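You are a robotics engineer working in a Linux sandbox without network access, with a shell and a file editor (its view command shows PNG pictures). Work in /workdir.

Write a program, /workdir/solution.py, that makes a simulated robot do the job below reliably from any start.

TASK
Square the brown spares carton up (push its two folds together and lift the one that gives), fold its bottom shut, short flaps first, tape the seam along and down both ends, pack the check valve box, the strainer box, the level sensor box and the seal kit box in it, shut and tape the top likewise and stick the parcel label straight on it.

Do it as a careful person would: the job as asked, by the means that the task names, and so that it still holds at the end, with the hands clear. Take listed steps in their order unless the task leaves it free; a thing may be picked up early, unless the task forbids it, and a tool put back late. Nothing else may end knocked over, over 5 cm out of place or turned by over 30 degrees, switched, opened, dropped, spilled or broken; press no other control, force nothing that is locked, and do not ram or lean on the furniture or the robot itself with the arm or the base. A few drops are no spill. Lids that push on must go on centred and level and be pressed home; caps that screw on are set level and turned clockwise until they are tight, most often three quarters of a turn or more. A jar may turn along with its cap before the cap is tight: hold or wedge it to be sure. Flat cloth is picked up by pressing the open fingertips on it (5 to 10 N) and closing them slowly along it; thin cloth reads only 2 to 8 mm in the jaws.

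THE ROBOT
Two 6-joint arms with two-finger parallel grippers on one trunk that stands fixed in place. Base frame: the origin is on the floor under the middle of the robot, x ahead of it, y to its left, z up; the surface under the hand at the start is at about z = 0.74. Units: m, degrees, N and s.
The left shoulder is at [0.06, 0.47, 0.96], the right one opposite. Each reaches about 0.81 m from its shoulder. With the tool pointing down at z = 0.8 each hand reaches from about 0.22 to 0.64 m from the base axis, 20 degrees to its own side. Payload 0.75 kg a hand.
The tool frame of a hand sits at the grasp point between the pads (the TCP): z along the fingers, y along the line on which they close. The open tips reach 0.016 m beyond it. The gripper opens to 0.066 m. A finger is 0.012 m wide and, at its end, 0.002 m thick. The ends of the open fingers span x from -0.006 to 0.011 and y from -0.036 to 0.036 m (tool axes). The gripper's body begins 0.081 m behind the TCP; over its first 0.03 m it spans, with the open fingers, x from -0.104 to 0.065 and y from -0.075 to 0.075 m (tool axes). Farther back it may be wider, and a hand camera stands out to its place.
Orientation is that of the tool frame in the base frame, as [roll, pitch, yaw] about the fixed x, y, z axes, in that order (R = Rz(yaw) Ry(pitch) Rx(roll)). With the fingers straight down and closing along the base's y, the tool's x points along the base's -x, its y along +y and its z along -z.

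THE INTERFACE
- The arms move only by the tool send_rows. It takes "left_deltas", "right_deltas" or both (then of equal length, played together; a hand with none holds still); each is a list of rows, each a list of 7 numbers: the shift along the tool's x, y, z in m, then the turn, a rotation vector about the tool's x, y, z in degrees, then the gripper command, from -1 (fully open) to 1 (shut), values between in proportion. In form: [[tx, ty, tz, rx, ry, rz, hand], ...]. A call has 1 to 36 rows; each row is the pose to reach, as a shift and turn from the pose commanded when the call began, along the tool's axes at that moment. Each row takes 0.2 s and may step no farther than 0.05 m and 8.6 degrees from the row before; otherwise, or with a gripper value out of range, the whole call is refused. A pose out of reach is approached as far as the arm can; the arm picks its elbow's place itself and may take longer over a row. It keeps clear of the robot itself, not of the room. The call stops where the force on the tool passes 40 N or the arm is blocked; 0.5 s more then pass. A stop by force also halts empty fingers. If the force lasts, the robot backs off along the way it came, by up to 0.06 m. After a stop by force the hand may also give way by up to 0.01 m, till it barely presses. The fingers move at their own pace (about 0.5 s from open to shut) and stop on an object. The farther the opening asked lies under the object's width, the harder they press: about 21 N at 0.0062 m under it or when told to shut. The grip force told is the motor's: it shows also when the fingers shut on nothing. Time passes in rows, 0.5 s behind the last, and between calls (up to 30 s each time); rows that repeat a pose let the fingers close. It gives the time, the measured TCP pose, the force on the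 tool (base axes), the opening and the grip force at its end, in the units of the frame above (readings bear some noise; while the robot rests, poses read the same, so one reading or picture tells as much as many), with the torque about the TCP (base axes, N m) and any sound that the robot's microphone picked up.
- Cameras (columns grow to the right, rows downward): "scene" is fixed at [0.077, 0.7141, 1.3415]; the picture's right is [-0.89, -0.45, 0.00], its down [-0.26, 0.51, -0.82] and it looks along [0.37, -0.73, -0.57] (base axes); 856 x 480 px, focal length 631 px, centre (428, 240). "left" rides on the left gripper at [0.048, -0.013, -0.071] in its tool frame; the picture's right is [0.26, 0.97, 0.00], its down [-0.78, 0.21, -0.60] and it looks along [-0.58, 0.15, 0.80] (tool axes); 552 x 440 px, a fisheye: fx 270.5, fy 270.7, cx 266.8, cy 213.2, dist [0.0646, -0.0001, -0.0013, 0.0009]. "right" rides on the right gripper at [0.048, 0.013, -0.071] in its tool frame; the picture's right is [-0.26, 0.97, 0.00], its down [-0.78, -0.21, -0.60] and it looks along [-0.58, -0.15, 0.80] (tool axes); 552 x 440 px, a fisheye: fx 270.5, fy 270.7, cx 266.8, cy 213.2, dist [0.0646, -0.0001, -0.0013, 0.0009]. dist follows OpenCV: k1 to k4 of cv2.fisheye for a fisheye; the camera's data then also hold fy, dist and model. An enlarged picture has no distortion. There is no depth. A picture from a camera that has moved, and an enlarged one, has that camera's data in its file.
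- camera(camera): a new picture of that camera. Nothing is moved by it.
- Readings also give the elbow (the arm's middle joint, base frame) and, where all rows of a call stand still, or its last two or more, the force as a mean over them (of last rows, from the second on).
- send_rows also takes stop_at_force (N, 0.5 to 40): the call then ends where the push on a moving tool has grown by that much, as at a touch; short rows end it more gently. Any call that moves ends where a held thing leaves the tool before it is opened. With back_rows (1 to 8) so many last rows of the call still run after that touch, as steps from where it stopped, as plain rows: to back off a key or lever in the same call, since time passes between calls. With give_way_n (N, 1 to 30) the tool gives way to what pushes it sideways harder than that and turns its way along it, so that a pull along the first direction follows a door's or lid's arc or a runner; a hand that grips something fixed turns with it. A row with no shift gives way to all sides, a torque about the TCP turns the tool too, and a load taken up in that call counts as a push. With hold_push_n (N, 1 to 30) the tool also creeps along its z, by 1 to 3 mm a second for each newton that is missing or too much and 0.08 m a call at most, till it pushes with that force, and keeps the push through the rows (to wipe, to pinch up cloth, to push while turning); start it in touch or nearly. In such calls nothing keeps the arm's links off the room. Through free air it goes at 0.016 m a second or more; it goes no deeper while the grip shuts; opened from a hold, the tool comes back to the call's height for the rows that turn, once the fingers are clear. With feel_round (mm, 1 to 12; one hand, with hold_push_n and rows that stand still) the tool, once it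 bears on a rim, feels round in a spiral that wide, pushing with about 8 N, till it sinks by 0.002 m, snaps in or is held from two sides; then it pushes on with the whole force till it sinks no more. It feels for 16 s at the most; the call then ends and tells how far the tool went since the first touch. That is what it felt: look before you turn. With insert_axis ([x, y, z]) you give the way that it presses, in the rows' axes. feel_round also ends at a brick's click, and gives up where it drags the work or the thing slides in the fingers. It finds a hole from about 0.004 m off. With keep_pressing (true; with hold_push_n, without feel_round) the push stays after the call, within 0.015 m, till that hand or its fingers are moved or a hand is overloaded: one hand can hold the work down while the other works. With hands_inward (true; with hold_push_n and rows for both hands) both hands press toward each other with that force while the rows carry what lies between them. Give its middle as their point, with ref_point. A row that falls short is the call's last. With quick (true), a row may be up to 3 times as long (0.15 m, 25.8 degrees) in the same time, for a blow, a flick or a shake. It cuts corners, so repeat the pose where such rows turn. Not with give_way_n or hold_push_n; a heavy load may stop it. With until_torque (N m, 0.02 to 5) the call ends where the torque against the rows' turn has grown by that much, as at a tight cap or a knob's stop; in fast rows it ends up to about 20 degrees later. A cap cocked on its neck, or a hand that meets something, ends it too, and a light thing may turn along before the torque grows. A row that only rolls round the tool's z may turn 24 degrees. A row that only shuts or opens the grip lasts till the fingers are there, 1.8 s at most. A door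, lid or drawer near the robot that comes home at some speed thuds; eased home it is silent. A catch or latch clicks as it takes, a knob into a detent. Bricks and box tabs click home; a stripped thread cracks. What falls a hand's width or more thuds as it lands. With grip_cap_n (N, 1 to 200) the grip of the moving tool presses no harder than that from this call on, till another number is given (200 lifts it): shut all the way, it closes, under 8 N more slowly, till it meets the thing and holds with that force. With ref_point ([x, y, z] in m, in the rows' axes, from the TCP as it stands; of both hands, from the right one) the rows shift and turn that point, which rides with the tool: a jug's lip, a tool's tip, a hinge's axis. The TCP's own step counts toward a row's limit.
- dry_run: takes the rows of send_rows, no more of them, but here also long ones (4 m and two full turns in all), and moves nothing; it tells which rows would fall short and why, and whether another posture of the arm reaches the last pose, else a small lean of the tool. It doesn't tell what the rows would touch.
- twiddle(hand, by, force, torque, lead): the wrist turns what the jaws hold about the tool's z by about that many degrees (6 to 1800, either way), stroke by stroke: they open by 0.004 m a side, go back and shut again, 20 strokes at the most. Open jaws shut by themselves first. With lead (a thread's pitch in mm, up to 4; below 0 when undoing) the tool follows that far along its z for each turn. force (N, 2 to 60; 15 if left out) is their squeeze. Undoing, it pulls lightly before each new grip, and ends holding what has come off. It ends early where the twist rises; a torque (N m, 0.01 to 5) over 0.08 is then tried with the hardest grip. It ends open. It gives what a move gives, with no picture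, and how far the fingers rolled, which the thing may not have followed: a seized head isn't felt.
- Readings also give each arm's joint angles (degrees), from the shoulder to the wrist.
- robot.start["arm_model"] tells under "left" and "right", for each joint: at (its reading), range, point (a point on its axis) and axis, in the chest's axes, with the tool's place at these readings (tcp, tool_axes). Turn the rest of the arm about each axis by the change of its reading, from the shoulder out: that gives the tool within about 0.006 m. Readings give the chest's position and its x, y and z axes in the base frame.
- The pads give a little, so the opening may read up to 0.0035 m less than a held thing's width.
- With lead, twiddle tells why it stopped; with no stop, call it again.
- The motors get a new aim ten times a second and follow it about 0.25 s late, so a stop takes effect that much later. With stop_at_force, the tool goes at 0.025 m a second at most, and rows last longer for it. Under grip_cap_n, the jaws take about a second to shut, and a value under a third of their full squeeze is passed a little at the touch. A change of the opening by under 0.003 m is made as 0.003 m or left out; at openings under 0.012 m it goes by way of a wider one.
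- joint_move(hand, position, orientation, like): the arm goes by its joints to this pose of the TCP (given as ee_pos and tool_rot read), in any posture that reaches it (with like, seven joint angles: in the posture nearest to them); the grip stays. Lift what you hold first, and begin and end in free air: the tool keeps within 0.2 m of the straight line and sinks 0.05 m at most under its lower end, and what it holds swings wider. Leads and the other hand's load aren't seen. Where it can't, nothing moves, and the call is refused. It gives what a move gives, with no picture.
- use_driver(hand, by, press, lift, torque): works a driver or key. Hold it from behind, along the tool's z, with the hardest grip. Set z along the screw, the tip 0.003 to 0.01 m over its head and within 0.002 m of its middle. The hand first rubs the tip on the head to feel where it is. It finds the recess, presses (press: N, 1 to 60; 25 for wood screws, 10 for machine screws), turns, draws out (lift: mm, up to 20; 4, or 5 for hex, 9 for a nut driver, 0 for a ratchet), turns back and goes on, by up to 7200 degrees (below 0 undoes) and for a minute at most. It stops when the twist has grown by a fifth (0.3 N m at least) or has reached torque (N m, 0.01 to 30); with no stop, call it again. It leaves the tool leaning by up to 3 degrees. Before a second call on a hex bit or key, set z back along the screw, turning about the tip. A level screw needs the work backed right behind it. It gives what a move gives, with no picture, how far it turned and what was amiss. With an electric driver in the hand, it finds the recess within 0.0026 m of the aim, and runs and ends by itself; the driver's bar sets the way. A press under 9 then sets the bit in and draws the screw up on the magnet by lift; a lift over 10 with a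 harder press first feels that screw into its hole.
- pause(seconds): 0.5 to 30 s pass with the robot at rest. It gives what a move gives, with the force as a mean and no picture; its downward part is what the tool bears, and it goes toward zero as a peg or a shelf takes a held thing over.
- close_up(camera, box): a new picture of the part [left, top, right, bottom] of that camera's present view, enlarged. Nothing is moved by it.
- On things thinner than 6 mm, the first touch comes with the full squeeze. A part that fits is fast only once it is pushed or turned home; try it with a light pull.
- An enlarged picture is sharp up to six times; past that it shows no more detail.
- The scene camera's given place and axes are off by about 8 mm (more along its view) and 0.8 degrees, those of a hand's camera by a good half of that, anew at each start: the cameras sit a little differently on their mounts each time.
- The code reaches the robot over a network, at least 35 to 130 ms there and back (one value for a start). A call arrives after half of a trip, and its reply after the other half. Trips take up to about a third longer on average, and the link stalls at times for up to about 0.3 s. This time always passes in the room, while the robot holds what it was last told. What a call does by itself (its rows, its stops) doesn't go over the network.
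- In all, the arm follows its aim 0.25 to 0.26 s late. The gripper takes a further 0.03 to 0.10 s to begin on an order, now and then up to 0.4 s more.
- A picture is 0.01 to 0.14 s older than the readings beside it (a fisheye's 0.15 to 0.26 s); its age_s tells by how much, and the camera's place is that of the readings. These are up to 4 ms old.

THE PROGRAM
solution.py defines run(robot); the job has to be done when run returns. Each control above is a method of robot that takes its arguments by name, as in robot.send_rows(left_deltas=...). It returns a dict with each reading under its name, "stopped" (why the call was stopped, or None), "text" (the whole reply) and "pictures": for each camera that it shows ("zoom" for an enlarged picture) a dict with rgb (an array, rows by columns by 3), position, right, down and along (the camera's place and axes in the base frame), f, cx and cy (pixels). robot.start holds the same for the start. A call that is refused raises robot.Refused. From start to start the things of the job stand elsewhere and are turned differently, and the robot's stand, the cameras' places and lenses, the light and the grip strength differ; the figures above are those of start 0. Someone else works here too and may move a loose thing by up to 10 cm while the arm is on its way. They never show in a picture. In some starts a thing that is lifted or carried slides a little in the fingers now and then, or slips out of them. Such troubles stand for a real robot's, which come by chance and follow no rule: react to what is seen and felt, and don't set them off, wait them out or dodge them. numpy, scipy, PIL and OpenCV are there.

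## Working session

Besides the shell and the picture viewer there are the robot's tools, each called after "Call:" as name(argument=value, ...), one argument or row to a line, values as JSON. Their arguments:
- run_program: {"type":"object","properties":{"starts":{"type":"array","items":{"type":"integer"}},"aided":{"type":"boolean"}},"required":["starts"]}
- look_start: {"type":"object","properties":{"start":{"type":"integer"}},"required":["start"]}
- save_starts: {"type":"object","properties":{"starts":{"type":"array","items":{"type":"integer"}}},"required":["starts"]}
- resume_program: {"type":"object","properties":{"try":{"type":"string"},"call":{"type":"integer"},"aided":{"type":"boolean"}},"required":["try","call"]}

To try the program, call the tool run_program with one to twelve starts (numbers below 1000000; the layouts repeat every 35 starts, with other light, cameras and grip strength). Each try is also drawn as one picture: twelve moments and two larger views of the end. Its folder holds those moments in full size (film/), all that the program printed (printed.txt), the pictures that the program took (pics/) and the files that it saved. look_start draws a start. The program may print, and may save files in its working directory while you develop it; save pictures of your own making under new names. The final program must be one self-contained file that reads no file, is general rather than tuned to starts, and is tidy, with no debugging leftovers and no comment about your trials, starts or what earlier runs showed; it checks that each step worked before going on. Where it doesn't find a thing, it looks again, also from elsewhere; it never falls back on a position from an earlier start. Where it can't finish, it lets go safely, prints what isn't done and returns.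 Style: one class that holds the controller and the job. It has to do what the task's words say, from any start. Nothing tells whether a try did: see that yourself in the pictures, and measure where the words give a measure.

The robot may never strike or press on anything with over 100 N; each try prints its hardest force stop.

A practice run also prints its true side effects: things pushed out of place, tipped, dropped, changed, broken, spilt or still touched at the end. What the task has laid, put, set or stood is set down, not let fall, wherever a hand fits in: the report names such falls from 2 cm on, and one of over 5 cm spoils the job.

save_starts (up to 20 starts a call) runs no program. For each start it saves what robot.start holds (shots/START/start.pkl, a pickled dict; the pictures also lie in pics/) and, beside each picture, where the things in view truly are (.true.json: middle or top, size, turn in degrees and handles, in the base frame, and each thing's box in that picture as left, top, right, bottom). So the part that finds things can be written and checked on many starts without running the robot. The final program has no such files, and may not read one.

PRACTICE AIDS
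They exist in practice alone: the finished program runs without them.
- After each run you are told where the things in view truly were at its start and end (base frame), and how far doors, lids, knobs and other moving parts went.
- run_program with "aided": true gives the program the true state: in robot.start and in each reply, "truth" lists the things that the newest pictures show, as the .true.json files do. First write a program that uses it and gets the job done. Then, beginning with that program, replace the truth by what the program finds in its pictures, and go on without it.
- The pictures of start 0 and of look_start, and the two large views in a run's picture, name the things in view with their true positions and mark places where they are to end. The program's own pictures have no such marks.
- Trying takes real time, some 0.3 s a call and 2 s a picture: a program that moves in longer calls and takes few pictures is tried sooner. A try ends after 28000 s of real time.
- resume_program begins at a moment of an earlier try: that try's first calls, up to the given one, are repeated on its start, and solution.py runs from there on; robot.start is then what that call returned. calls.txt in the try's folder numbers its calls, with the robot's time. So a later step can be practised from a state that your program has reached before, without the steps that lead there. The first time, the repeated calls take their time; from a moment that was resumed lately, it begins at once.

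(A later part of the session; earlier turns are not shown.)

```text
truly, at the end (base frame, m): brown spares carton middle [0.289, -0.011, 0.792], turned -68.0 degrees; check valve box middle [0.517, 0.423, 0.757], turned -146.0 degrees; strainer box middle [0.478, 0.281, 0.76], turned 166.0 degrees; level sensor box middle [0.572, 0.345, 0.755], turned -3.0 degrees; seal kit box middle [0.479, 0.182, 0.754], turned -174.0 degrees; parcel label middle [0.66, 0.13, 0.815], turned -90.0 degrees; brown spares carton back bottom flap middle [0.275, -0.067, 0.959], turned to 0.2 degrees (shut 90.0, open 0.0); brown spares carton back wall middle [0.35, -0.033, 0.932], turned to 99.1 degrees (shut 90.0, open 0.0); brown spares carton left bottom flap middle [0.207, 0.048, 0.904], turned to 0.0 degrees (shut 90.0, open 0.0); brown spares carton left wall middle [0.278, 0.081, 0.878], turned to 80.9 degrees (shut 90.0, open 0.0); brown spares carton right bottom flap middle [0.29, -0.157, 0.872], turned to 0.5 degrees (shut 90.0, open 0.0); brown spares carton back top flap middle [0.424, 0.001, 0.904], turned to 0.4 degrees (shut 90.0, open 0.0); brown spares carton left top flap middle [0.349, 0.113, 0.852], turned to -0.0 degrees (shut 90.0, open 0.0); brown spares carton right wall middle [0.361, -0.125, 0.846], turned to 80.9 degrees (shut 90.0, open 0.0); brown spares carton front bottom flap middle [0.214, -0.045, 0.82], turned to 0.3 degrees (shut 90.0, open 0.0); brown spares carton right top flap middle [0.432, -0.092, 0.82], turned to -0.0 degrees (shut 90.0, open 0.0)
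truly, parts that move: brown spares carton back bottom flap turns from 90 (shut) to 0 (open) degrees: 0 at the start, 0 to 0.2 on the way, 0.2 at the end; brown spares carton front bottom flap turns from 90 (shut) to 0 (open) degrees: 0 at the start, 0 to 0.3 on the way, 0.3 at the end; brown spares carton left bottom flap turns from 90 (shut) to 0 (open) degrees: 0 at the start, 0 to 0 on the way, 0 at the end; brown spares carton right bottom flap turns from 90 (shut) to 0 (open) degrees: -0 at the start, -0 to 0.6 on the way, 0.5 at the end; brown spares carton back wall turns from 90 (shut) to 0 (open) degrees: 178 at the start, 45 to 178 on the way, 99.1 at the end; brown spares carton left wall turns from 90 (shut) to 0 (open) degrees: 2 at the start, 2 to 135 on the way, 80.9 at the end; brown spares carton right wall turns from 90 (shut) to 0 (open) degrees: 2 at the start, 2 to 135 on the way, 80.9 at the end; brown spares carton back top flap turns from 90 (shut) to 0 (open) degrees: 0 at the start, 0 to 0.4 on the way, 0.4 at the end
Trouble: the carton slipped from between the hands.
Trouble: the carton slipped from between the hands.
Trouble: the carton slipped from between the hands.
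Trouble: the carton slipped from between the hands.
Trouble: the carton is nowhere to be seen.
Trouble: the carton is nowhere to be seen.
Trouble: the carton is nowhere to be seen.
Trouble: the carton is nowhere to be seen.
Trouble: the carton is nowhere to be seen.

start 14: the program ran to its end; ended at 903 s after 400 calls; force stops 4, the hardest at 40 N; side effects: none; picture: runs/057_start14/film.png
truly, at the start (base frame, m): brown spares carton middle [0.417, -0.181, 0.742], turned -88.0 degrees; check valve box middle [0.47, 0.027, 0.757], turned -165.0 degrees; brown spares carton inside top [0.375, -0.183, 0.818], turned -88.0 degrees; strainer box middle [0.405, 0.126, 0.76], turned 55.0 degrees; level sensor box middle [0.302, 0.059, 0.755], turned 96.0 degrees; seal kit box middle [0.488, 0.253, 0.754], turned 151.0 degrees; parcel label middle [0.577, 0.062, 0.815], turned -93.0 degrees; brown spares carton left bottom flap middle [0.333, -0.149, 0.748], turned to 0.0 degrees (shut 90.0, open 0.0); brown spares carton left wall middle [0.415, -0.146, 0.748], turned to 2.0 degrees (shut 90.0, open 0.0); brown spares carton front bottom flap middle [0.33, -0.185, 0.742], turned to 0.0 degrees (shut 90.0, open 0.0); brown spares carton left top flap middle [0.498, -0.143, 0.748], turned to 0.0 degrees (shut 90.0, open 0.0); brown spares carton front top flap middle [0.503, -0.178, 0.742], turned to 0.0 degrees (shut 90.0, open 0.0); brown spares carton back bottom flap middle [0.336, -0.334, 0.751], turned to 0.0 degrees (shut 90.0, open 0.0); brown spares carton back wall middle [0.422, -0.331, 0.751], turned to 178.0 degrees (shut 90.0, open 0.0); brown spares carton back top flap middle [0.508, -0.328, 0.751], turned to 0.0 degrees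 (shut 90.0, open 0.0); label feeder middle [0.603, 0.061, 0.777], turned -93.0 degrees
truly, at the end (base frame, m): brown spares carton middle [0.402, -0.226, 0.864], turned -25.0 degrees; check valve box middle [0.453, 0.14, 0.757], turned -180.0 degrees; brown spares carton inside top [0.434, -0.157, 0.906], turned -25.0 degrees; strainer box middle [0.395, 0.221, 0.76], turned 4.0 degrees; level sensor box middle [0.491, 0.358, 0.755], turned 176.0 degrees; seal kit box middle [0.488, 0.253, 0.754], turned 151.0 degrees; parcel label middle [0.577, 0.062, 0.815], turned -93.0 degrees; brown spares carton front bottom flap middle [0.418, -0.191, 0.912], turned to 90.2 degrees (shut 90.0, open 0.0); brown spares carton left bottom flap middle [0.368, -0.126, 0.908], turned to 89.9 degrees (shut 90.0, open 0.0); brown spares carton back bottom flap middle [0.453, -0.123, 0.912], turned to 90.2 degrees (shut 90.0, open 0.0); brown spares carton left wall middle [0.334, -0.109, 0.864], turned to 88.9 degrees (shut 90.0, open 0.0); brown spares carton back wall middle [0.469, -0.088, 0.864], turned to 91.1 degrees (shut 90.0, open 0.0); brown spares carton right bottom flap middle [0.502, -0.188, 0.908], turned to 89.9 degrees (shut 90.0, open 0.0); brown spares carton left top flap middle [0.334, -0.109, 0.782], turned to 0.2 degrees (shut 90.0, open 0.0); brown spares carton right wall middle [0.537, -0.204, 0.864], turned to 88.9 degrees (shut 90.0, open 0.0); brown spares carton back top flap middle [0.469, -0.089, 0.778], turned to 1.4 degrees (shut 90.0, open 0.0)
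truly, parts that move: brown spares carton left bottom flap turns from 90 (shut) to 0 (open) degrees: 0 at the start, -1.5 to 146.8 on the way, 89.9 at the end; brown spares carton left wall turns from 90 (shut) to 0 (open) degrees: 2 at the start, 2 to 135.1 on the way, 88.9 at the end; brown spares carton front bottom flap turns from 90 (shut) to 0 (open) degrees: 0 at the start, -0.1 to 90.3 on the way, 90.2 at the end; brown spares carton left top flap turns from 90 (shut) to 0 (open) degrees: 0 at the start, 0 to 0.3 on the way, 0.2 at the end; brown spares carton front top flap turns from 90 (shut) to 0 (open) degrees: 0 at the start, -0.9 to 2.2 on the way, 0.8 at the end; brown spares carton back bottom flap turns from 90 (shut) to 0 (open) degrees: 0 at the start, -0.9 to 90.3 on the way, 90.2 at the end; brown spares carton back wall turns from 90 (shut) to 0 (open) degrees: 178 at the start, 45 to 178 on the way, 91.1 at the end; brown spares carton back top flap turns from 90 (shut) to 0 (open) degrees: 0 at the start, 0 to 1.4 on the way, 1.4 at the end
Trouble: the carton slipped from between the hands.
Trouble: the carton slipped from between the hands.
Trouble: the carton slipped from between the hands.
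Trouble: the left hand cannot work at [0.332 0.111 0.811].
Trouble: the left hand cannot work at [0.332 0.111 0.811].
Trouble: the left hand cannot work at [0.332 0.111 0.811].
Trouble: the left hand cannot work at [0.332 0.111 0.811].
Trouble: the left hand cannot work at [0.332 0.111 0.811].

start 0: the program ran to its end; ended at 734 s after 306 calls; force stops 8, the hardest at 40 N; side effects: none; picture: runs/057_start0/film.png
truly, at the start (base frame, m): brown spares carton middle [0.31, -0.121, 0.742], turned -75.0 degrees; check valve box middle [0.313, 0.17, 0.757], turned 12.0 degrees; brown spares carton inside top [0.269, -0.132, 0.818], turned -75.0 degrees; strainer box middle [0.3, 0.299, 0.76], turned 171.0 degrees; level sensor box middle [0.412, 0.125, 0.755], turned 141.0 degrees; seal kit box middle [0.465, -0.036, 0.754], turned 97.0 degrees; parcel label middle [0.538, 0.152, 0.815], turned -55.0 degrees; brown spares carton front top flap middle [0.393, -0.098, 0.742], turned to 0.0 degrees (shut 90.0, open 0.0); brown spares carton back top flap middle [0.433, -0.243, 0.751], turned to 0.0 degrees (shut 90.0, open 0.0); brown spares carton left top flap middle [0.38, -0.066, 0.748], turned to 0.0 degrees (shut 90.0, open 0.0); brown spares carton back wall middle [0.349, -0.266, 0.751], turned to 178.0 degrees (shut 90.0, open 0.0); brown spares carton left wall middle [0.301, -0.087, 0.748], turned to 2.0 degrees (shut 90.0, open 0.0); brown spares carton front bottom flap middle [0.227, -0.144, 0.742], turned to 0.0 degrees (shut 90.0, open 0.0); brown spares carton back bottom flap middle [0.266, -0.289, 0.751], turned to 0.0 degrees (shut 90.0, open 0.0); brown spares carton left bottom flap middle [0.221, -0.109, 0.748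], turned to 0.0 degrees (shut 90.0, open 0.0); label feeder middle [0.56, 0.167, 0.777], turned -55.0 degrees
truly, at the end (base frame, m): brown spares carton middle [0.423, -0.214, 0.864], turned -31.0 degrees; check valve box middle [0.512, 0.462, 0.757], turned 40.0 degrees; brown spares carton inside top [0.463, -0.148, 0.906], turned -31.0 degrees; strainer box middle [0.3, 0.299, 0.76], turned 171.0 degrees; level sensor box middle [0.473, 0.284, 0.755], turned 166.0 degrees; seal kit box middle [0.413, 0.185, 0.754], turned 167.0 degrees; parcel label middle [0.538, 0.152, 0.815], turned -55.0 degrees; brown spares carton left bottom flap middle [0.402, -0.112, 0.908], turned to 89.8 degrees (shut 90.0, open 0.0); brown spares carton front bottom flap middle [0.443, -0.181, 0.912], turned to 90.1 degrees (shut 90.0, open 0.0); brown spares carton left wall middle [0.37, -0.091, 0.864], turned to 88.0 degrees (shut 90.0, open 0.0); brown spares carton back bottom flap middle [0.487, -0.118, 0.912], turned to 90.1 degrees (shut 90.0, open 0.0); brown spares carton right bottom flap middle [0.529, -0.187, 0.908], turned to 89.8 degrees (shut 90.0, open 0.0); brown spares carton back wall middle [0.507, -0.085, 0.864], turned to 92.0 degrees (shut 90.0, open 0.0); brown spares carton left top flap middle [0.37, -0.091, 0.782], turned to 0.0 degrees (shut 90.0, open 0.0); brown spares carton front top flap middle [0.423, -0.214, 0.778], turned to 0.4 degrees (shut 90.0, open 0.0); brown spares carton back top flap middle [0.507, -0.086, 0.778], turned to 1.5 degrees (shut 90.0, open 0.0)
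truly, parts that move: brown spares carton front top flap turns from 90 (shut) to 0 (open) degrees: 0 at the start, -0.2 to 1.5 on the way, 0.4 at the end; brown spares carton back top flap turns from 90 (shut) to 0 (open) degrees: 0 at the start, 0 to 1.5 on the way, 1.5 at the end; brown spares carton left top flap turns from 90 (shut) to 0 (open) degrees: 0 at the start, 0 to 0 on the way, 0 at the end; brown spares carton back wall turns from 90 (shut) to 0 (open) degrees: 178 at the start, 45 to 178 on the way, 92 at the end; brown spares carton left wall turns from 90 (shut) to 0 (open) degrees: 2 at the start, 2 to 135 on the way, 88 at the end; brown spares carton front bottom flap turns from 90 (shut) to 0 (open) degrees: 0 at the start, -1.7 to 90.3 on the way, 90.1 at the end; brown spares carton back bottom flap turns from 90 (shut) to 0 (open) degrees: 0 at the start, 0 to 90.3 on the way, 90.1 at the end; brown spares carton left bottom flap turns from 90 (shut) to 0 (open) degrees: 0 at the start, 0 to 142.9 on the way, 89.8 at the end
Trouble: stopped in row 4 (right hand): the force on the tool passed its limit at 40 N (the readings are from after the stop); the commanded pose is now the measured one.
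Trouble: stopped in row 2 (right hand): the force on the tool passed its limit at 40 N (the readings are from after the stop); the commanded pose is now the measured one.
Trouble: the carton slipped from between the hands.
Trouble: the left hand cannot work at [0.332 0.111 0.811].
Trouble: the left hand cannot work at [0.332 0.111 0.811].
Trouble: the left hand cannot work at [0.332 0.111 0.811].

start 2: the program ran to its end; ended at 1280 s after 553 calls; force stops 3, the hardest at 40 N; side effects: none; picture: runs/057_start2/film.png
truly, at the start (base frame, m): brown spares carton middle [0.376, -0.163, 0.742], turned -68.0 degrees; check valve box middle [0.332, 0.113, 0.757], turned 26.0 degrees; brown spares carton inside top [0.337, -0.179, 0.818], turned -68.0 degrees; strainer box middle [0.499, 0.136, 0.76], turned 89.0 degrees; level sensor box middle [0.535, -0.015, 0.755], turned 51.0 degrees; seal kit box middle [0.362, 0.281, 0.754], turned 95.0 degrees; parcel label middle [0.617, 0.18, 0.815], turned -127.0 degrees; brown spares carton left bottom flap middle [0.287, -0.162, 0.748], turned to 0.0 degrees (shut 90.0, open 0.0); brown spares carton front bottom flap middle [0.296, -0.196, 0.742], turned to 0.0 degrees (shut 90.0, open 0.0); brown spares carton left wall middle [0.363, -0.131, 0.748], turned to 2.0 degrees (shut 90.0, open 0.0); label feeder middle [0.638, 0.165, 0.777], turned -127.0 degrees; brown spares carton left top flap middle [0.439, -0.1, 0.748], turned to 0.0 degrees (shut 90.0, open 0.0); brown spares carton back bottom flap middle [0.353, -0.335, 0.751], turned to 0.0 degrees (shut 90.0, open 0.0); brown spares carton back wall middle [0.433, -0.302, 0.751], turned to 178.0 degrees (shut 90.0, open 0.0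); brown spares carton front top flap middle [0.456, -0.131, 0.742], turned to 0.0 degrees (shut 90.0, open 0.0); brown spares carton back top flap middle [0.513, -0.269, 0.751], turned to 0.0 degrees (shut 90.0, open 0.0)
truly, at the end (base frame, m): brown spares carton middle [0.443, -0.173, 0.79], turned -51.0 degrees; parcel label middle [0.401, -0.199, 0.84], turned -141.0 degrees; brown spares carton right top flap middle [0.429, -0.28, 0.834], turned to 90.0 degrees (shut 90.0, open 0.0); brown spares carton back top flap middle [0.353, -0.247, 0.838], turned to 90.0 degrees (shut 90.0, open 0.0); blue tape gun middle [0.462, -0.483, 0.769], turned 11.0 degrees; brown spares carton right wall middle [0.453, -0.309, 0.79], turned to 89.4 degrees (shut 90.0, open 0.0); brown spares carton back wall middle [0.324, -0.27, 0.79], turned to 90.6 degrees (shut 90.0, open 0.0)
truly, parts that move: brown spares carton left bottom flap turns from 90 (shut) to 0 (open) degrees: 0 at the start, 0 to 149.4 on the way, 89.7 at the end; brown spares carton front bottom flap turns from 90 (shut) to 0 (open) degrees: 0 at the start, -1.8 to 90.4 on the way, 90 at the end; brown spares carton left wall turns from 90 (shut) to 0 (open) degrees: 2 at the start, 2 to 135 on the way, 89.4 at the end; brown spares carton left top flap turns from 90 (shut) to 0 (open) degrees: 0 at the start, 0 to 141.6 on the way, 90 at the end; brown spares carton back bottom flap turns from 90 (shut) to 0 (open) degrees: 0 at the start, -2.2 to 90.4 on the way, 90 at the end; brown spares carton back wall turns from 90 (shut) to 0 (open) degrees: 178 at the start, 45 to 178 on the way, 90.6 at the end; brown spares carton front top flap turns from 90 (shut) to 0 (open) degrees: 0 at the start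, -70.6 to 90.3 on the way, 90.3 at the end; brown spares carton back top flap turns from 90 (shut) to 0 (open) degrees: 0 at the start, -70.5 to 90.3 on the way, 90 at the end
Trouble: stopped in row 4 (left hand): the force on the tool passed its limit at 40 N (the readings are from after the stop); the commanded pose is now the measured one.
Trouble: the check valve is no longer where it was.

start 8: the program ran to its end; ended at 1319 s after 577 calls; force stops 2, the hardest at 43 N; side effects: none; picture: runs/057_start8/film.png
truly, at the start (base frame, m): brown spares carton middle [0.447, -0.102, 0.742], turned -105.0 degrees; check valve box middle [0.294, 0.027, 0.757], turned -85.0 degrees; brown spares carton inside top [0.406, -0.091, 0.818], turned -105.0 degrees; strainer box middle [0.333, 0.252, 0.76], turned 112.0 degrees; level sensor box middle [0.392, 0.095, 0.755], turned 125.0 degrees; seal kit box middle [0.424, 0.244, 0.754], turned -138.0 degrees; parcel label middle [0.568, 0.113, 0.815], turned -54.0 degrees; label feeder middle [0.588, 0.129, 0.777], turned -54.0 degrees; brown spares carton front bottom flap middle [0.364, -0.08, 0.742], turned to 0.0 degrees (shut 90.0, open 0.0); brown spares carton left bottom flap middle [0.376, -0.047, 0.748], turned to 0.0 degrees (shut 90.0, open 0.0); brown spares carton back bottom flap middle [0.325, -0.225, 0.751], turned to 0.0 degrees (shut 90.0, open 0.0); brown spares carton left wall middle [0.456, -0.068, 0.748], turned to 2.0 degrees (shut 90.0, open 0.0); brown spares carton back wall middle [0.409, -0.247, 0.751], turned to 178.0 degrees (shut 90.0, open 0.0); brown spares carton right bottom flap middle [0.32, -0.26, 0.744], turned to -0.0 degrees (shut 90.0,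 open 0.0); brown spares carton right wall middle [0.4, -0.281, 0.744], turned to 2.0 degrees (shut 90.0, open 0.0); brown spares carton left top flap middle [0.536, -0.089, 0.748], turned to 0.0 degrees (shut 90.0, open 0.0)
truly, at the end (base frame, m): brown spares carton middle [0.441, -0.172, 0.79], turned -53.0 degrees; parcel label middle [0.394, -0.202, 0.84], turned -145.0 degrees; brown spares carton right top flap middle [0.425, -0.279, 0.834], turned to 90.0 degrees (shut 90.0, open 0.0); brown spares carton back top flap middle [0.35, -0.244, 0.838], turned to 90.0 degrees (shut 90.0, open 0.0); blue tape gun middle [0.471, -0.589, 0.769], turned 27.0 degrees; brown spares carton right wall middle [0.448, -0.309, 0.79], turned to 89.3 degrees (shut 90.0, open 0.0); brown spares carton back wall middle [0.32, -0.267, 0.79], turned to 90.7 degrees (shut 90.0, open 0.0)
truly, parts that move: brown spares carton front bottom flap turns from 90 (shut) to 0 (open) degrees: 0 at the start, -0.1 to 90.3 on the way, 90 at the end; brown spares carton left bottom flap turns from 90 (shut) to 0 (open) degrees: 0 at the start, -0.2 to 144.8 on the way, 89.7 at the end; brown spares carton back bottom flap turns from 90 (shut) to 0 (open) degrees: 0 at the start, -1 to 90.3 on the way, 90 at the end; brown spares carton left wall turns from 90 (shut) to 0 (open) degrees: 2 at the start, 2 to 135 on the way, 89.3 at the end; brown spares carton back wall turns from 90 (shut) to 0 (open) degrees: 178 at the start, 45 to 178 on the way, 90.7 at the end; brown spares carton right bottom flap turns from 90 (shut) to 0 (open) degrees: -0 at the start, -0 to 143 on the way, 89.7 at the end; brown spares carton right wall turns from 90 (shut) to 0 (open) degrees: 2 at the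 start, 2 to 135 on the way, 89.3 at the end; brown spares carton left top flap turns from 90 (shut) to 0 (open) degrees: 0 at the start, 0 to 144.1 on the way, 90 at the end
Trouble: the carton slipped from between the hands.
Trouble: stopped in row 2 (right hand): the force on the tool passed its limit at 43 N (the readings are from after the stop); the commanded pose is now the measured one.
Trouble: stopped in row 7 (right hand): the held thing left the tool; the commanded pose is now the measured one.
Trouble: right hand out of reach, approached as far as the arm can.

start 11: the program ran to its end; ended at 569 s after 253 calls; force stops 4, the hardest at 40 N; side effects: none; picture: runs/057_start11/film.png
truly, at the start (base frame, m): brown spares carton middle [0.362, -0.049, 0.742], turned -79.0 degrees; check valve box middle [0.559, 0.004, 0.757], turned -131.0 degrees; brown spares carton inside top [0.321, -0.057, 0.818], turned -79.0 degrees; strainer box middle [0.437, 0.267, 0.76], turned 85.0 degrees; level sensor box middle [0.447, 0.163, 0.755], turned 18.0 degrees; seal kit box middle [0.355, 0.248, 0.754], turned 9.0 degrees; parcel label middle [0.601, 0.179, 0.815], turned -97.0 degrees; brown spares carton left wall middle [0.355, -0.014, 0.748], turned to 2.0 degrees (shut 90.0, open 0.0); brown spares carton left bottom flap middle [0.275, -0.03, 0.748], turned to 0.0 degrees (shut 90.0, open 0.0); brown spares carton front bottom flap middle [0.278, -0.066, 0.742], turned to 0.0 degrees (shut 90.0, open 0.0); brown spares carton left top flap middle [0.436, 0.002, 0.748], turned to 0.0 degrees (shut 90.0, open 0.0); brown spares carton back wall middle [0.392, -0.196, 0.751], turned to 178.0 degrees (shut 90.0, open 0.0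); brown spares carton front top flap middle [0.447, -0.032, 0.742], turned to 0.0 degrees (shut 90.0, open 0.0); brown spares carton back bottom flap middle [0.307, -0.213, 0.751], turned to 0.0 degrees (shut 90.0, open 0.0); brown spares carton back top flap middle [0.476, -0.179, 0.751], turned to 0.0 degrees (shut 90.0, open 0.0); brown spares carton right wall middle [0.399, -0.23, 0.744], turned to 2.0 degrees (shut 90.0, open 0.0)
truly, at the end (base frame, m): brown spares carton middle [0.259, 0.0, 0.864], turned -116.0 degrees; check valve box middle [0.521, 0.347, 0.757], turned -155.0 degrees; brown spares carton inside top [0.328, -0.034, 0.906], turned -116.0 degrees; strainer box middle [0.437, 0.267, 0.76], turned 85.0 degrees; level sensor box middle [0.513, 0.467, 0.755], turned 40.0 degrees; seal kit box middle [0.355, 0.248, 0.754], turned 9.0 degrees; parcel label middle [0.601, 0.179, 0.815], turned -97.0 degrees; brown spares carton front bottom flap middle [0.272, -0.007, 0.947], turned to 22.6 degrees (shut 90.0, open 0.0); brown spares carton right bottom flap middle [0.296, -0.103, 0.91], turned to 87.9 degrees (shut 90.0, open 0.0); brown spares carton back bottom flap middle [0.38, -0.065, 0.947], turned to 25.8 degrees (shut 90.0, open 0.0); brown spares carton left bottom flap middle [0.358, 0.031, 0.91], turned to 87.8 degrees (shut 90.0, open 0.0); brown spares carton right wall middle [0.279, -0.137, 0.864], turned to 87.7 degrees (shut 90.0, open 0.0); brown spares carton left wall middle [0.376, 0.064, 0.864], turned to 87.7 degrees (shut 90.0, open 0.0); brown spares carton back wall middle [0.395, -0.072, 0.864], turned to 92.3 degrees (shut 90.0, open 0.0); brown spares carton right top flap middle [0.278, -0.137, 0.782], turned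 to 0.0 degrees (shut 90.0, open 0.0); brown spares carton left top flap middle [0.376, 0.064, 0.782], turned to 0.2 degrees (shut 90.0, open 0.0)
truly, parts that move: brown spares carton left wall turns from 90 (shut) to 0 (open) degrees: 2 at the start, 2 to 135 on the way, 87.7 at the end; brown spares carton left bottom flap turns from 90 (shut) to 0 (open) degrees: 0 at the start, -0.2 to 144.5 on the way, 87.8 at the end; brown spares carton front bottom flap turns from 90 (shut) to 0 (open) degrees: 0 at the start, -2.1 to 49.6 on the way, 22.6 at the end; brown spares carton left top flap turns from 90 (shut) to 0 (open) degrees: 0 at the start, 0 to 0.3 on the way, 0.2 at the end; brown spares carton back wall turns from 90 (shut) to 0 (open) degrees: 178 at the start, 45 to 178 on the way, 92.3 at the end; brown spares carton front top flap turns from 90 (shut) to 0 (open) degrees: 0 at the start, 0 to 1.6 on the way, 0.8 at the end; brown spares carton back bottom flap turns from 90 (shut) to 0 (open) degrees: 0 at the start, -2.9 to 57.1 on the way, 25.8 at the end; brown spares carton back top flap turns from 90 (shut) to 0 (open) degrees: 0 at the start, 0 to 1.3 on the way, 1.3 at the end
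Trouble: the carton slipped from between the hands.
Trouble: stopped in row 4 (left hand): the force on the tool passed its limit at 40 N (the readings are from after the stop); the commanded pose is now the measured one.
Trouble: stopped in row 9 (left hand): the arm was blocked; the commanded pose is now the measured one.
Trouble: the right hand cannot work at [ 0.268 -0.15   0.877].
Trouble: the right hand cannot work at [ 0.27  -0.151  0.873].
Trouble: the right hand cannot work at [ 0.271 -0.15   0.873].
Trouble: the right hand cannot work at [ 0.27  -0.15   0.873].
Trouble: the right hand cannot work at [ 0.27  -0.15   0.872].

start 27: the program ran to its end; ended at 867 s after 432 calls; force stops 0; side effects: pk carton is still touched; pk carton front bottom is still touched; picture: runs/057_start27/film.png
truly, at the start (base frame, m): brown spares carton middle [0.449, -0.117, 0.742], turned -105.0 degrees; check valve box middle [0.296, 0.051, 0.757], turned 126.0 degrees; brown spares carton inside top [0.408, -0.105, 0.818], turned -105.0 degrees; strainer box middle [0.328, 0.285, 0.76], turned -150.0 degrees; level sensor box middle [0.49, 0.291, 0.755], turned 99.0 degrees; seal kit box middle [0.397, 0.208, 0.754], turned 167.0 degrees; parcel label middle [0.517, 0.115, 0.815], turned -89.0 degrees; label feeder middle [0.543, 0.116, 0.777], turned -89.0 degrees; brown spares carton left bottom flap middle [0.378, -0.061, 0.748], turned to 0.0 degrees (shut 90.0, open 0.0); brown spares carton front bottom flap middle [0.365, -0.094, 0.742], turned to 0.0 degrees (shut 90.0, open 0.0); brown spares carton back bottom flap middle [0.326, -0.238, 0.751], turned to 0.0 degrees (shut 90.0, open 0.0); brown spares carton left wall middle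 [0.458, -0.083, 0.748], turned to 2.0 degrees (shut 90.0, open 0.0); brown spares carton right bottom flap middle [0.32, -0.273, 0.744], turned to -0.0 degrees (shut 90.0, open 0.0); brown spares carton back wall middle [0.409, -0.261, 0.751], turned to 178.0 degrees (shut 90.0, open 0.0); brown spares carton right wall middle [0.4, -0.295, 0.744], turned to 2.0 degrees (shut 90.0, open 0.0); brown spares carton left top flap middle [0.537, -0.105, 0.748], turned to 0.0 degrees (shut 90.0, open 0.0)
truly, at the end (base frame, m): brown spares carton middle [0.265, -0.104, 0.798], turned -61.0 degrees; check valve box middle [0.526, 0.416, 0.757], turned -177.0 degrees; strainer box middle [0.328, 0.285, 0.76], turned -150.0 degrees; level sensor box middle [0.49, 0.291, 0.755], turned 99.0 degrees; seal kit box middle [0.397, 0.208, 0.754], turned 167.0 degrees; parcel label middle [0.517, 0.115, 0.815], turned -89.0 degrees; brown spares carton back bottom flap middle [0.271, -0.186, 0.954], turned to 0.1 degrees (shut 90.0, open 0.0); brown spares carton left bottom flap middle [0.183, -0.07, 0.911], turned to 0.1 degrees (shut 90.0, open 0.0); brown spares carton left wall middle [0.248, -0.027, 0.886], turned to 73.7 degrees (shut 90.0, open 0.0); brown spares carton back wall middle [0.339, -0.141, 0.928], turned to 106.3 degrees (shut 90.0, open 0.0); brown spares carton right bottom flap middle [0.29, -0.261, 0.866], turned to 0.2 degrees (shut 90.0, open 0.0); brown spares carton left top flap middle [0.314, 0.016, 0.86], turned to 0.0 degrees (shut 90.0, open 0.0); brown spares carton back top flap middle [0.408, -0.096, 0.901], turned to 0.1 degrees (shut 90.0, open 0.0); brown spares carton front bottom flap middle [0.197, -0.149, 0.826], turned to 1.1 degrees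 (shut 90.0, open 0.0); brown spares carton right wall middle [0.356, -0.218, 0.84], turned to 73.7 degrees (shut 90.0, open 0.0); brown spares carton front top flap middle [0.334, -0.059, 0.773], turned to 1.9 degrees (shut 90.0, open 0.0)
truly, parts that move: brown spares carton left bottom flap turns from 90 (shut) to 0 (open) degrees: 0 at the start, 0 to 0.4 on the way, 0.1 at the end; brown spares carton front bottom flap turns from 90 (shut) to 0 (open) degrees: 0 at the start, 0 to 1.4 on the way, 1.1 at the end; brown spares carton back bottom flap turns from 90 (shut) to 0 (open) degrees: 0 at the start, 0 to 0.1 on the way, 0.1 at the end; brown spares carton left wall turns from 90 (shut) to 0 (open) degrees: 2 at the start, 2 to 135 on the way, 73.7 at the end; brown spares carton right bottom flap turns from 90 (shut) to 0 (open) degrees: -0 at the start, -0 to 0.3 on the way, 0.2 at the end; brown spares carton back wall turns from 90 (shut) to 0 (open) degrees: 178 at the start, 45 to 178 on the way, 106.3 at the end; brown spares carton right wall turns from 90 (shut) to 0 (open) degrees: 2 at the start, 2 to 135 on the way, 73.7 at the end; brown spares carton left top flap turns from 90 (shut) to 0 (open) degrees: 0 at the start, 0 to 0 on the way, 0 at the end
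Trouble: the check valve is no longer where it was.
Trouble: the carton slipped from between the hands.
Trouble: the carton is nowhere to be seen.
Trouble: the carton is nowhere to be seen.
Trouble: the carton is nowhere to be seen.
Trouble: the carton is nowhere to be seen.
Trouble: the carton is nowhere to be seen.
Trouble: the carton is nowhere to be seen.
Trouble: the carton is nowhere to be seen.
Trouble: the carton is nowhere to be seen.
Trouble: the carton is nowhere to be seen.
Trouble: the carton is nowhere to be seen.
Trouble: the carton is nowhere to be seen.

start 31: the program ran to its end; ended at 682 s after 285 calls; force stops 3, the hardest at 40 N; side effects: none; picture: runs/057_start31/film.png
truly, at the start (base frame, m): brown spares carton middle [0.41, -0.175, 0.742], turned -90.0 degrees; check valve box middle [0.264, 0.044, 0.757], turned -168.0 degrees; brown spares carton inside top [0.368, -0.175, 0.818], turned -90.0 degrees; strainer box middle [0.444, 0.045, 0.76], turned 72.0 degrees; level sensor box middle [0.413, 0.179, 0.755], turned 7.0 degrees; seal kit box middle [0.507, 0.205, 0.754], turned 52.0 degrees; parcel label middle [0.56, 0.08, 0.815], turned -90.0 degrees; brown spares carton back wall middle [0.41, -0.325, 0.751], turned to 178.0 degrees (shut 90.0, open 0.0); brown spares carton left wall middle [0.41, -0.14, 0.748], turned to 2.0 degrees (shut 90.0, open 0.0); brown spares carton back top flap middle [0.496, -0.325, 0.751], turned to 0.0 degrees (shut 90.0, open 0.0); brown spares carton back bottom flap middle [0.324, -0.325, 0.751], turned to 0.0 degrees (shut 90.0, open 0.0); brown spares carton front top flap middle [0.496, -0.175, 0.742], turned to 0.0 degrees (shut 90.0, open 0.0); brown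 spares carton right wall middle [0.41, -0.36, 0.744], turned to 2.0 degrees (shut 90.0, open 0.0); brown spares carton left top flap middle [0.492, -0.14, 0.748], turned to 0.0 degrees (shut 90.0, open 0.0); brown spares carton front bottom flap middle [0.324, -0.175, 0.742], turned to 0.0 degrees (shut 90.0, open 0.0); brown spares carton left bottom flap middle [0.328, -0.14, 0.748], turned to 0.0 degrees (shut 90.0, open 0.0)
truly, at the end (base frame, m): brown spares carton middle [0.367, -0.243, 0.742], turned -43.0 degrees; check valve box middle [0.4, 0.222, 0.757], turned -176.0 degrees; brown spares carton inside top [0.339, -0.274, 0.818], turned -43.0 degrees; strainer box middle [0.598, 0.383, 0.76], turned -179.0 degrees; level sensor box middle [0.498, 0.341, 0.755], turned 24.0 degrees; seal kit box middle [0.507, 0.205, 0.754], turned 52.0 degrees; parcel label middle [0.56, 0.08, 0.815], turned -90.0 degrees; brown spares carton back wall middle [0.37, -0.246, 0.895], turned to 91.6 degrees (shut 90.0, open 0.0); brown spares carton back bottom flap middle [0.337, -0.281, 0.857], turned to 90.2 degrees (shut 90.0, open 0.0); brown spares carton back top flap middle [0.429, -0.183, 0.894], turned to 1.5 degrees (shut 90.0, open 0.0); brown spares carton left top flap middle [0.343, -0.108, 0.819], turned to 0.0 degrees (shut 90.0, open 0.0); brown spares carton left wall middle [0.287, -0.169, 0.819], turned to 88.4 degrees (shut 90.0, open 0.0); brown spares carton left bottom flap middle [0.285, -0.227, 0.818], turned to 89.9 degrees (shut 90.0, open 0.0); brown spares carton right bottom flap middle [0.393, -0.327, 0.819], turned to 89.9 degrees (shut 90.0, open 0.0); brown spares carton front bottom flap middle [0.335, -0.279, 0.78], turned to 90.2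 degrees (shut 90.0, open 0.0); brown spares carton right wall middle [0.451, -0.321, 0.819], turned to 88.4 degrees (shut 90.0, open 0.0)
truly, parts that move: brown spares carton back wall turns from 90 (shut) to 0 (open) degrees: 178 at the start, 45 to 178 on the way, 91.6 at the end; brown spares carton left wall turns from 90 (shut) to 0 (open) degrees: 2 at the start, 2 to 135 on the way, 88.4 at the end; brown spares carton back top flap turns from 90 (shut) to 0 (open) degrees: 0 at the start, 0 to 1.5 on the way, 1.5 at the end; brown spares carton back bottom flap turns from 90 (shut) to 0 (open) degrees: 0 at the start, 0 to 90.3 on the way, 90.2 at the end; brown spares carton front top flap turns from 90 (shut) to 0 (open) degrees: 0 at the start, 0 to 1.6 on the way, 1.1 at the end; brown spares carton right wall turns from 90 (shut) to 0 (open) degrees: 2 at the start, 2 to 135 on the way, 88.4 at the end; brown spares carton left top flap turns from 90 (shut) to 0 (open) degrees: 0 at the start, 0 to 0 on the way, 0 at the end; brown spares carton front bottom flap turns from 90 (shut) to 0 (open) degrees: 0 at the start, -1.2 to 90.3 on the way, 90.2 at the end
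Trouble: the carton slipped from between the hands.
Trouble: the left hand cannot work at [ 0.292 -0.312  0.867].
Trouble: the left hand cannot work at [ 0.292 -0.312  0.866].
Trouble: the left hand cannot work at [ 0.296 -0.312  0.857].
Trouble: the left hand cannot work at [ 0.295 -0.312  0.857].
Trouble: the left hand cannot work at [ 0.295 -0.312  0.858].
Trouble: the left hand cannot work at [ 0.295 -0.312  0.857].
```

```bash
cd /workdir; for s in 18 21 19 14 0 2 8 11 27 31; do echo "S$s: $(grep -E '^ hold|TROUBLE|STOP|^==' runs/057_start$s/log.txt | sed -E 's/== ([a-z]+) tries ([0-9]).*/\1\2/; s/ STOP ([0-9]+) ([a-z_0-9]+) .*(force|held|blocked).*/!\1\2/; s/ TROUBLE ([0-9]+) .*/T\1/; s/ hold /h/' | tr '\n' ' ' | cut -c1-420)"; done
```

```text
S18: survey1 !101square_u53 square1 h223 h224 stand1 shortsb1 !267over_gun11 T267 tapeb2 !286turn_ove25 !287turn_ove25 T287 !301turn_ove25 !302turn_ove25 T302 !316turn_ove25 !317turn_ove25 T317 !331turn_ove25 !332turn_ove25 T332 !346turn_ove25 !348turn_ove26 !349turn_ove26 T349 !363turn_ove25 !364turn_ove25 T364 failed6 
S21: survey1 T43 square2 h206 T121 h226 h225 stand2 shortsb1 tapeb1 !249turn_ove28 h231 !252turn_ove31 h227 !272turn_ove28 h227 h226 flip2 splay1 pack1 shortst1 T461 tapet1 tidy1 label1 
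S19: survey1 square1 h197 T138 h199 T157 h201 T195 h227 h192 T215 T238 T260 T282 T304 T326 failed6 
S14: survey1 square3 !179turn_ove28 h202 T181 h227 h200 T205 !243turn_ove28 h227 h228 stand3 shortsb1 tapeb1 !356turn_ove28 h232 !359turn_ove31 h198 T361 T370 T376 T382 T388 T394 failed6 
S0: survey1 square1 h226 h226 stand1 shortsb1 tapeb1 !233turn_ove28 h229 !236turn_ove31 !237turn_ove31 T237 !254turn_ove28 !255turn_ove28 T255 !273turn_ove28 !275turn_ove29 h228 !277turn_ove31 h194 T279 T288 T294 T300 failed6 
S2: survey1 square1 !122turn_ove28 !123turn_ove28 T123 h227 h226 stand2 shortsb1 tapeb1 !260turn_ove28 h232 h231 flip1 splay1 T295 pack3 shortst1 tapet1 tidy1 label1 
S8: survey1 square1 h223 h196 T111 !128turn_ove26 !129turn_ove26 T129 h223 h222 stand3 shortsb1 tapeb1 h226 h224 flip1 splay1 pack1 shortst1 !457take_gun11 T457 T510 tapet2 tidy1 label1 
S11: survey1 square1 !118turn_ove29 h227 h194 T120 !141turn_ove28 !142turn_ove28 T142 !162turn_ove28 h227 h226 stand3 shortsb1 !204fold_lon17 T204 !208withdraw5 T219 T226 T233 T240 T247 failed6 
S27: survey1 T43 square5 h226 h196 T187 T210 T232 T254 T276 T298 T320 T342 T364 T386 T408 T430 failed6 
S31: survey1 square1 !125turn_ove28 h227 h227 stand1 shortsb1 tapeb1 !231turn_ove28 h233 !234turn_ove31 h195 T236 flip1 T249 T255 T261 T267 T273 T279 failed6 
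```

```bash
cd /workdir && ./lg2 057_start19 | sed -n '/== square/,$p' | head -40 | cut -c1-170; echo; ./lg2 057_start14 | sed -n '/== square/,/== stand/p' | cut -c1-170;  ./lg2 057_start27 | sed -n '/T43\|TROUBLE 43/,/== square/p' | grep -v 'check\|lag' | cut -c1-150
```

```text
== square tries 1 call 130 t 262 wall 300
 [134] carto clo 76 mv -3,-0,-0 err -2,-0,2,-0 form [85] w85 B0/0/0/0 T./0/0/-0
 hold 197
 TROUBLE 138 the carton slipped from between the hands ['stand_up1920', 'turn_ove1406', 'check_ho2160']
 [145] carto ins 78 mv 41,12,-2 err 0,-3,4,0 form [79] w80 B./0/0/0 T./0/0/-0
 [149] carto ins 90 mv 1,3,-0 err 1,-0,4,0 form [78] w80 B./0/0/0 T./0/0/-0
 [153] carto clo 80 mv -4,0,-1 form [80] w80 B0/0/0/0 T./0/0/-0
 hold 199
 TROUBLE 157 the carton slipped from between the hands ['stand_up1920', 'turn_ove1406', 'check_ho2160']
 [164] carto ins 52/3/85 mv 54,7,-3 err 1,-1,5,-0 form [73] w74 B./0/0/0 T./0/0/-0
 [168] carto ins 86 mv -0,0,-0 err 1,-1,4,-0 form [74] w74 B./0/0/0 T./0/0/-0
 [172] carto clo 60 mv -1,-0,-0 form [74] w74 B0/0/0/. T0/0/0/-0
 [187] carto ins 60 mv 1,2,0 err -2,-2,3,-0 form [88] w89 B0/0/0/0 T0/0/-0/-0
 [191] carto clo 77 mv -1,1,-1 err -3,-1,2,-1 form [89] w89 B./0/0/0 T./0/-0/-0
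 hold 201
 TROUBLE 195 the carton slipped from between the hands ['stand_up1920', 'turn_ove1406', 'check_ho2160']
 [202] carto ins 81 mv 1,36,5 err 1,-3,4,-0 form [80] w81 B./0/0/0 T./0/-0/-0
 [206] carto ins 80 mv -0,1,0 err 0,-2,4,-0 form [80] w81 B./0/0/0 T./0/-0/-0
 [210] carto clo 75 mv -3,2,-1 err -2,-1,2,-1 form [81] w81 B0/0/0/0 T./0/-0/-0
 hold 227
 hold 192
 TROUBLE 215 the carton slipped from between the hands ['stand_up1920', 'turn_ove1408', 'check_ho2160']
 [222] carto ins 20/3/9/23/14/14/12/4/10/5/9/15 NO form [81] w81 B0/0/0/1 T./0/-0/-0
 [226] carto ins 13/13/10/23/12/26/12/9/7/13/16/17 NO form [81] w81 B0/0/0/1 T./0/-0/-0
 [234] carto ins 7/9/6/19/10/2/33/10/1/7/8/12 mv 12,-3,26 err 9,-35,1,4 form [-3, 0, 0, 0] w81 B./0/0/1 T3/0/-0/.
 [238] carto ins 12/11/13/6/5/7/5/3/3/6/9/13 NO form [-3, 0, 0, 0] w81 B0/0/0/1 T./0/-0/.
 TROUBLE 238 the carton is nowhere to be seen ['stands1924', 'inspect1168']
 [244] carto ins 12/11/13/5/4/4/6/4/3/16/13/7 NO form [-3, 0, 0, 0] w81 B0/0/0/1 T./0/-0/.
 [248] carto ins 16/16/12/21/19/10/19/16/9/17/15/16 NO form [-3, 0, 0, 0] w81 B0/0/0/0 T./0/-0/-0
 [256] carto ins 35/35/12/23/4/0/21/10/1/11/14/13 mv -0,-1,0 err 10,-36,0,4 form [-3, 0, 0, 0] w81 B0/0/0/0 T3/0/-0/.
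 [260] carto ins 13/11/12/6/3/2/4/4/5/15/10/7 NO form [-3, 0, 0, 0] w81 B0/0/0/0 T./0/-0/.
 TROUBLE 260 the carton is nowhere to be seen ['stand_up1915', 'is_squar1911', 'inspect1168']
 [266] carto ins 12/11/12/5/3/6/5/4/3/15/7/8 NO form [-3, 0, 0, 0] w81 B0/0/0/0 T./0/-0/.
 [270] carto ins 17/16/11/22/21/9/22/19/11/16/16/18 NO form [-3, 0, 0, 0] w81 B0/0/0/0 T./0/-0/-0
 [278] carto ins 34/35/11/34/4/5/35/5/5/16/25/16 mv -0,-2,0 err 10,-37,0,5 form [-2, 0, 0, 0] w81 B0/0/0/0 T3/0/-0/.
 [282] carto ins 12/11/13/3/3/7/7/5/7/14/5/4 NO form [-2, 0, 0, 0] w81 B0/0/0/0 T./0/-0/.
 TROUBLE 282 the carton is nowhere to be seen ['stands1924', 'inspect1168']
 [288] carto ins 13/11/13/9/5/6/9/5/7/16/17/6 NO form [-2, 0, 0, 0] w81 B0/0/0/0 T./0/-0/.
 [292] carto ins 16/16/14/21/12/12/21/15/13/17/15/15 NO form [-2, 0, 0, 0] w81 B0/0/0/0 T./0/-0/-0
 [300] carto ins 34/33/14/34/4/9/33/7/2/20/13/11 mv -2,-1,0 err 9,-37,0,5 form [-2, 0, 0, 0] w81 B0/0/0/0 T3/0/-0/.

== square tries 3 call 171 t 373 wall 407
 [175] carto clo 67 mv -2,0,-0 err -2,-4,2,-0 form [85] w85 B0/0/0/0 T./0/0/0
 STOP 179 turn_ove28 stopped in row 7 (left hand): the force on the tool passed its limit at 40 N (the readings are from after the 
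 hold 202
 TROUBLE 181 the carton slipped from between the hands ['stand_up1920', 'turn_ove1406', 'check_ho2160']
 [190] carto ins 76 mv 36,-5,-9 err 1,-4,2,0 form [78] w79 B0/0/0/0 T./0/0/0
 [194] carto ins 85 mv 0,0,-0 err 2,-4,2,0 form [79] w79 B0/0/0/0 T./0/0/0
 [198] carto clo 68 mv -2,0,-1 form [79] w79 B0/0/0/0 T1/0/0/0
 hold 227
 hold 200
 TROUBLE 205 the carton slipped from between the hands ['stand_up1920', 'turn_ove1408', 'check_ho2160']
 [212] carto ins 87 mv -44,48,16 form [76] w76 B1/0/0/0 T1/0/0/0
 [216] carto ins 87 mv -0,1,-1 err 1,-4,4,0 form [75] w76 B1/0/0/0 T./0/0/0
 [220] carto clo 75 mv -1,-3,0 form [76] w76 B1/0/0/0 T1/0/0/0
 [236] carto ins 86 mv -15,3,-0 err -1,-4,3,0 form [90] w90 B./-1/-2/0 T1/0/0/0
 [240] carto clo 70 mv -1,-1,-1 err -2,-5,2,-1 form [90] w90 B1/-1/-2/0 T1/0/0/0
 STOP 243 turn_ove28 stopped in row 7 (left hand): the force on the tool passed its limit at 40 N (the readings are from after the 
 hold 227
 hold 228
 [255] carto ins 75 mv -2,-7,-2 err -1,-4,0,1 form [-2, 1, -4, 0] w93 B1/-1/-1/0 T./0/0/0
== stand tries 3 call 255 t 547 wall 605
 [49] carto ins 92 mv 0,1,-0 err 3,6,0,0
 places [(0.44, -0.11, 75), (0.32, -0.09, 93), (0.36, -0.05, 100)] edge 0.22
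 [70] carto clo 74 mv -1,-0,0 err 3,5,-1,0
 [79] carto clo 78 mv 2,-16,-3 err 2,3,1,1
 [100] carto ins 18/38/86 mv -5,1,-0 err 2,3,1,1 form [4] w2 B0/0/0/0 T0/0/0/-0
 [104] carto clo 76 mv 1,-1,0 err 3,1,4,1 form [2] w2 B./0/0/0 T./0/0/-0
 [123] carto ins 15/37/88 mv -4,2,1 err 1,3,-0,0 form [4] w2 B0/0/0/0 T0/0/0/-0
 [127] carto clo 78 mv 2,-2,-0 err 3,2,3,0 form [3] w2 B./0/0/0 T./0/0/-0
 [144] carto ins 17/35/44/88 mv -5,2,0 err 2,2,-1,1
 places [(0.33, -0.1, 91), (0.32, -0.09, 93), (0.36, -0.05, 100)] edge 0.22
 [148] carto clo 77 mv 1,1,0 err 3,3,-0,1
 [157] carto clo 76 mv -1,-3,0 err 3,1,1,1
 [178] carto ins 67 mv 2,-1,-0 err 5,3,3,-0 form [82] w84 B0/0/0/0 T./0/0/-0
== square tries 5 call 178 t 402 wall 418
 TROUBLE 430 the carton is nowhere to be seen ['stands1924', 'inspect1168']
FAILED stand RuntimeError('gave up') []
== failed tries 6 call 432 t 866 wall 1095
```

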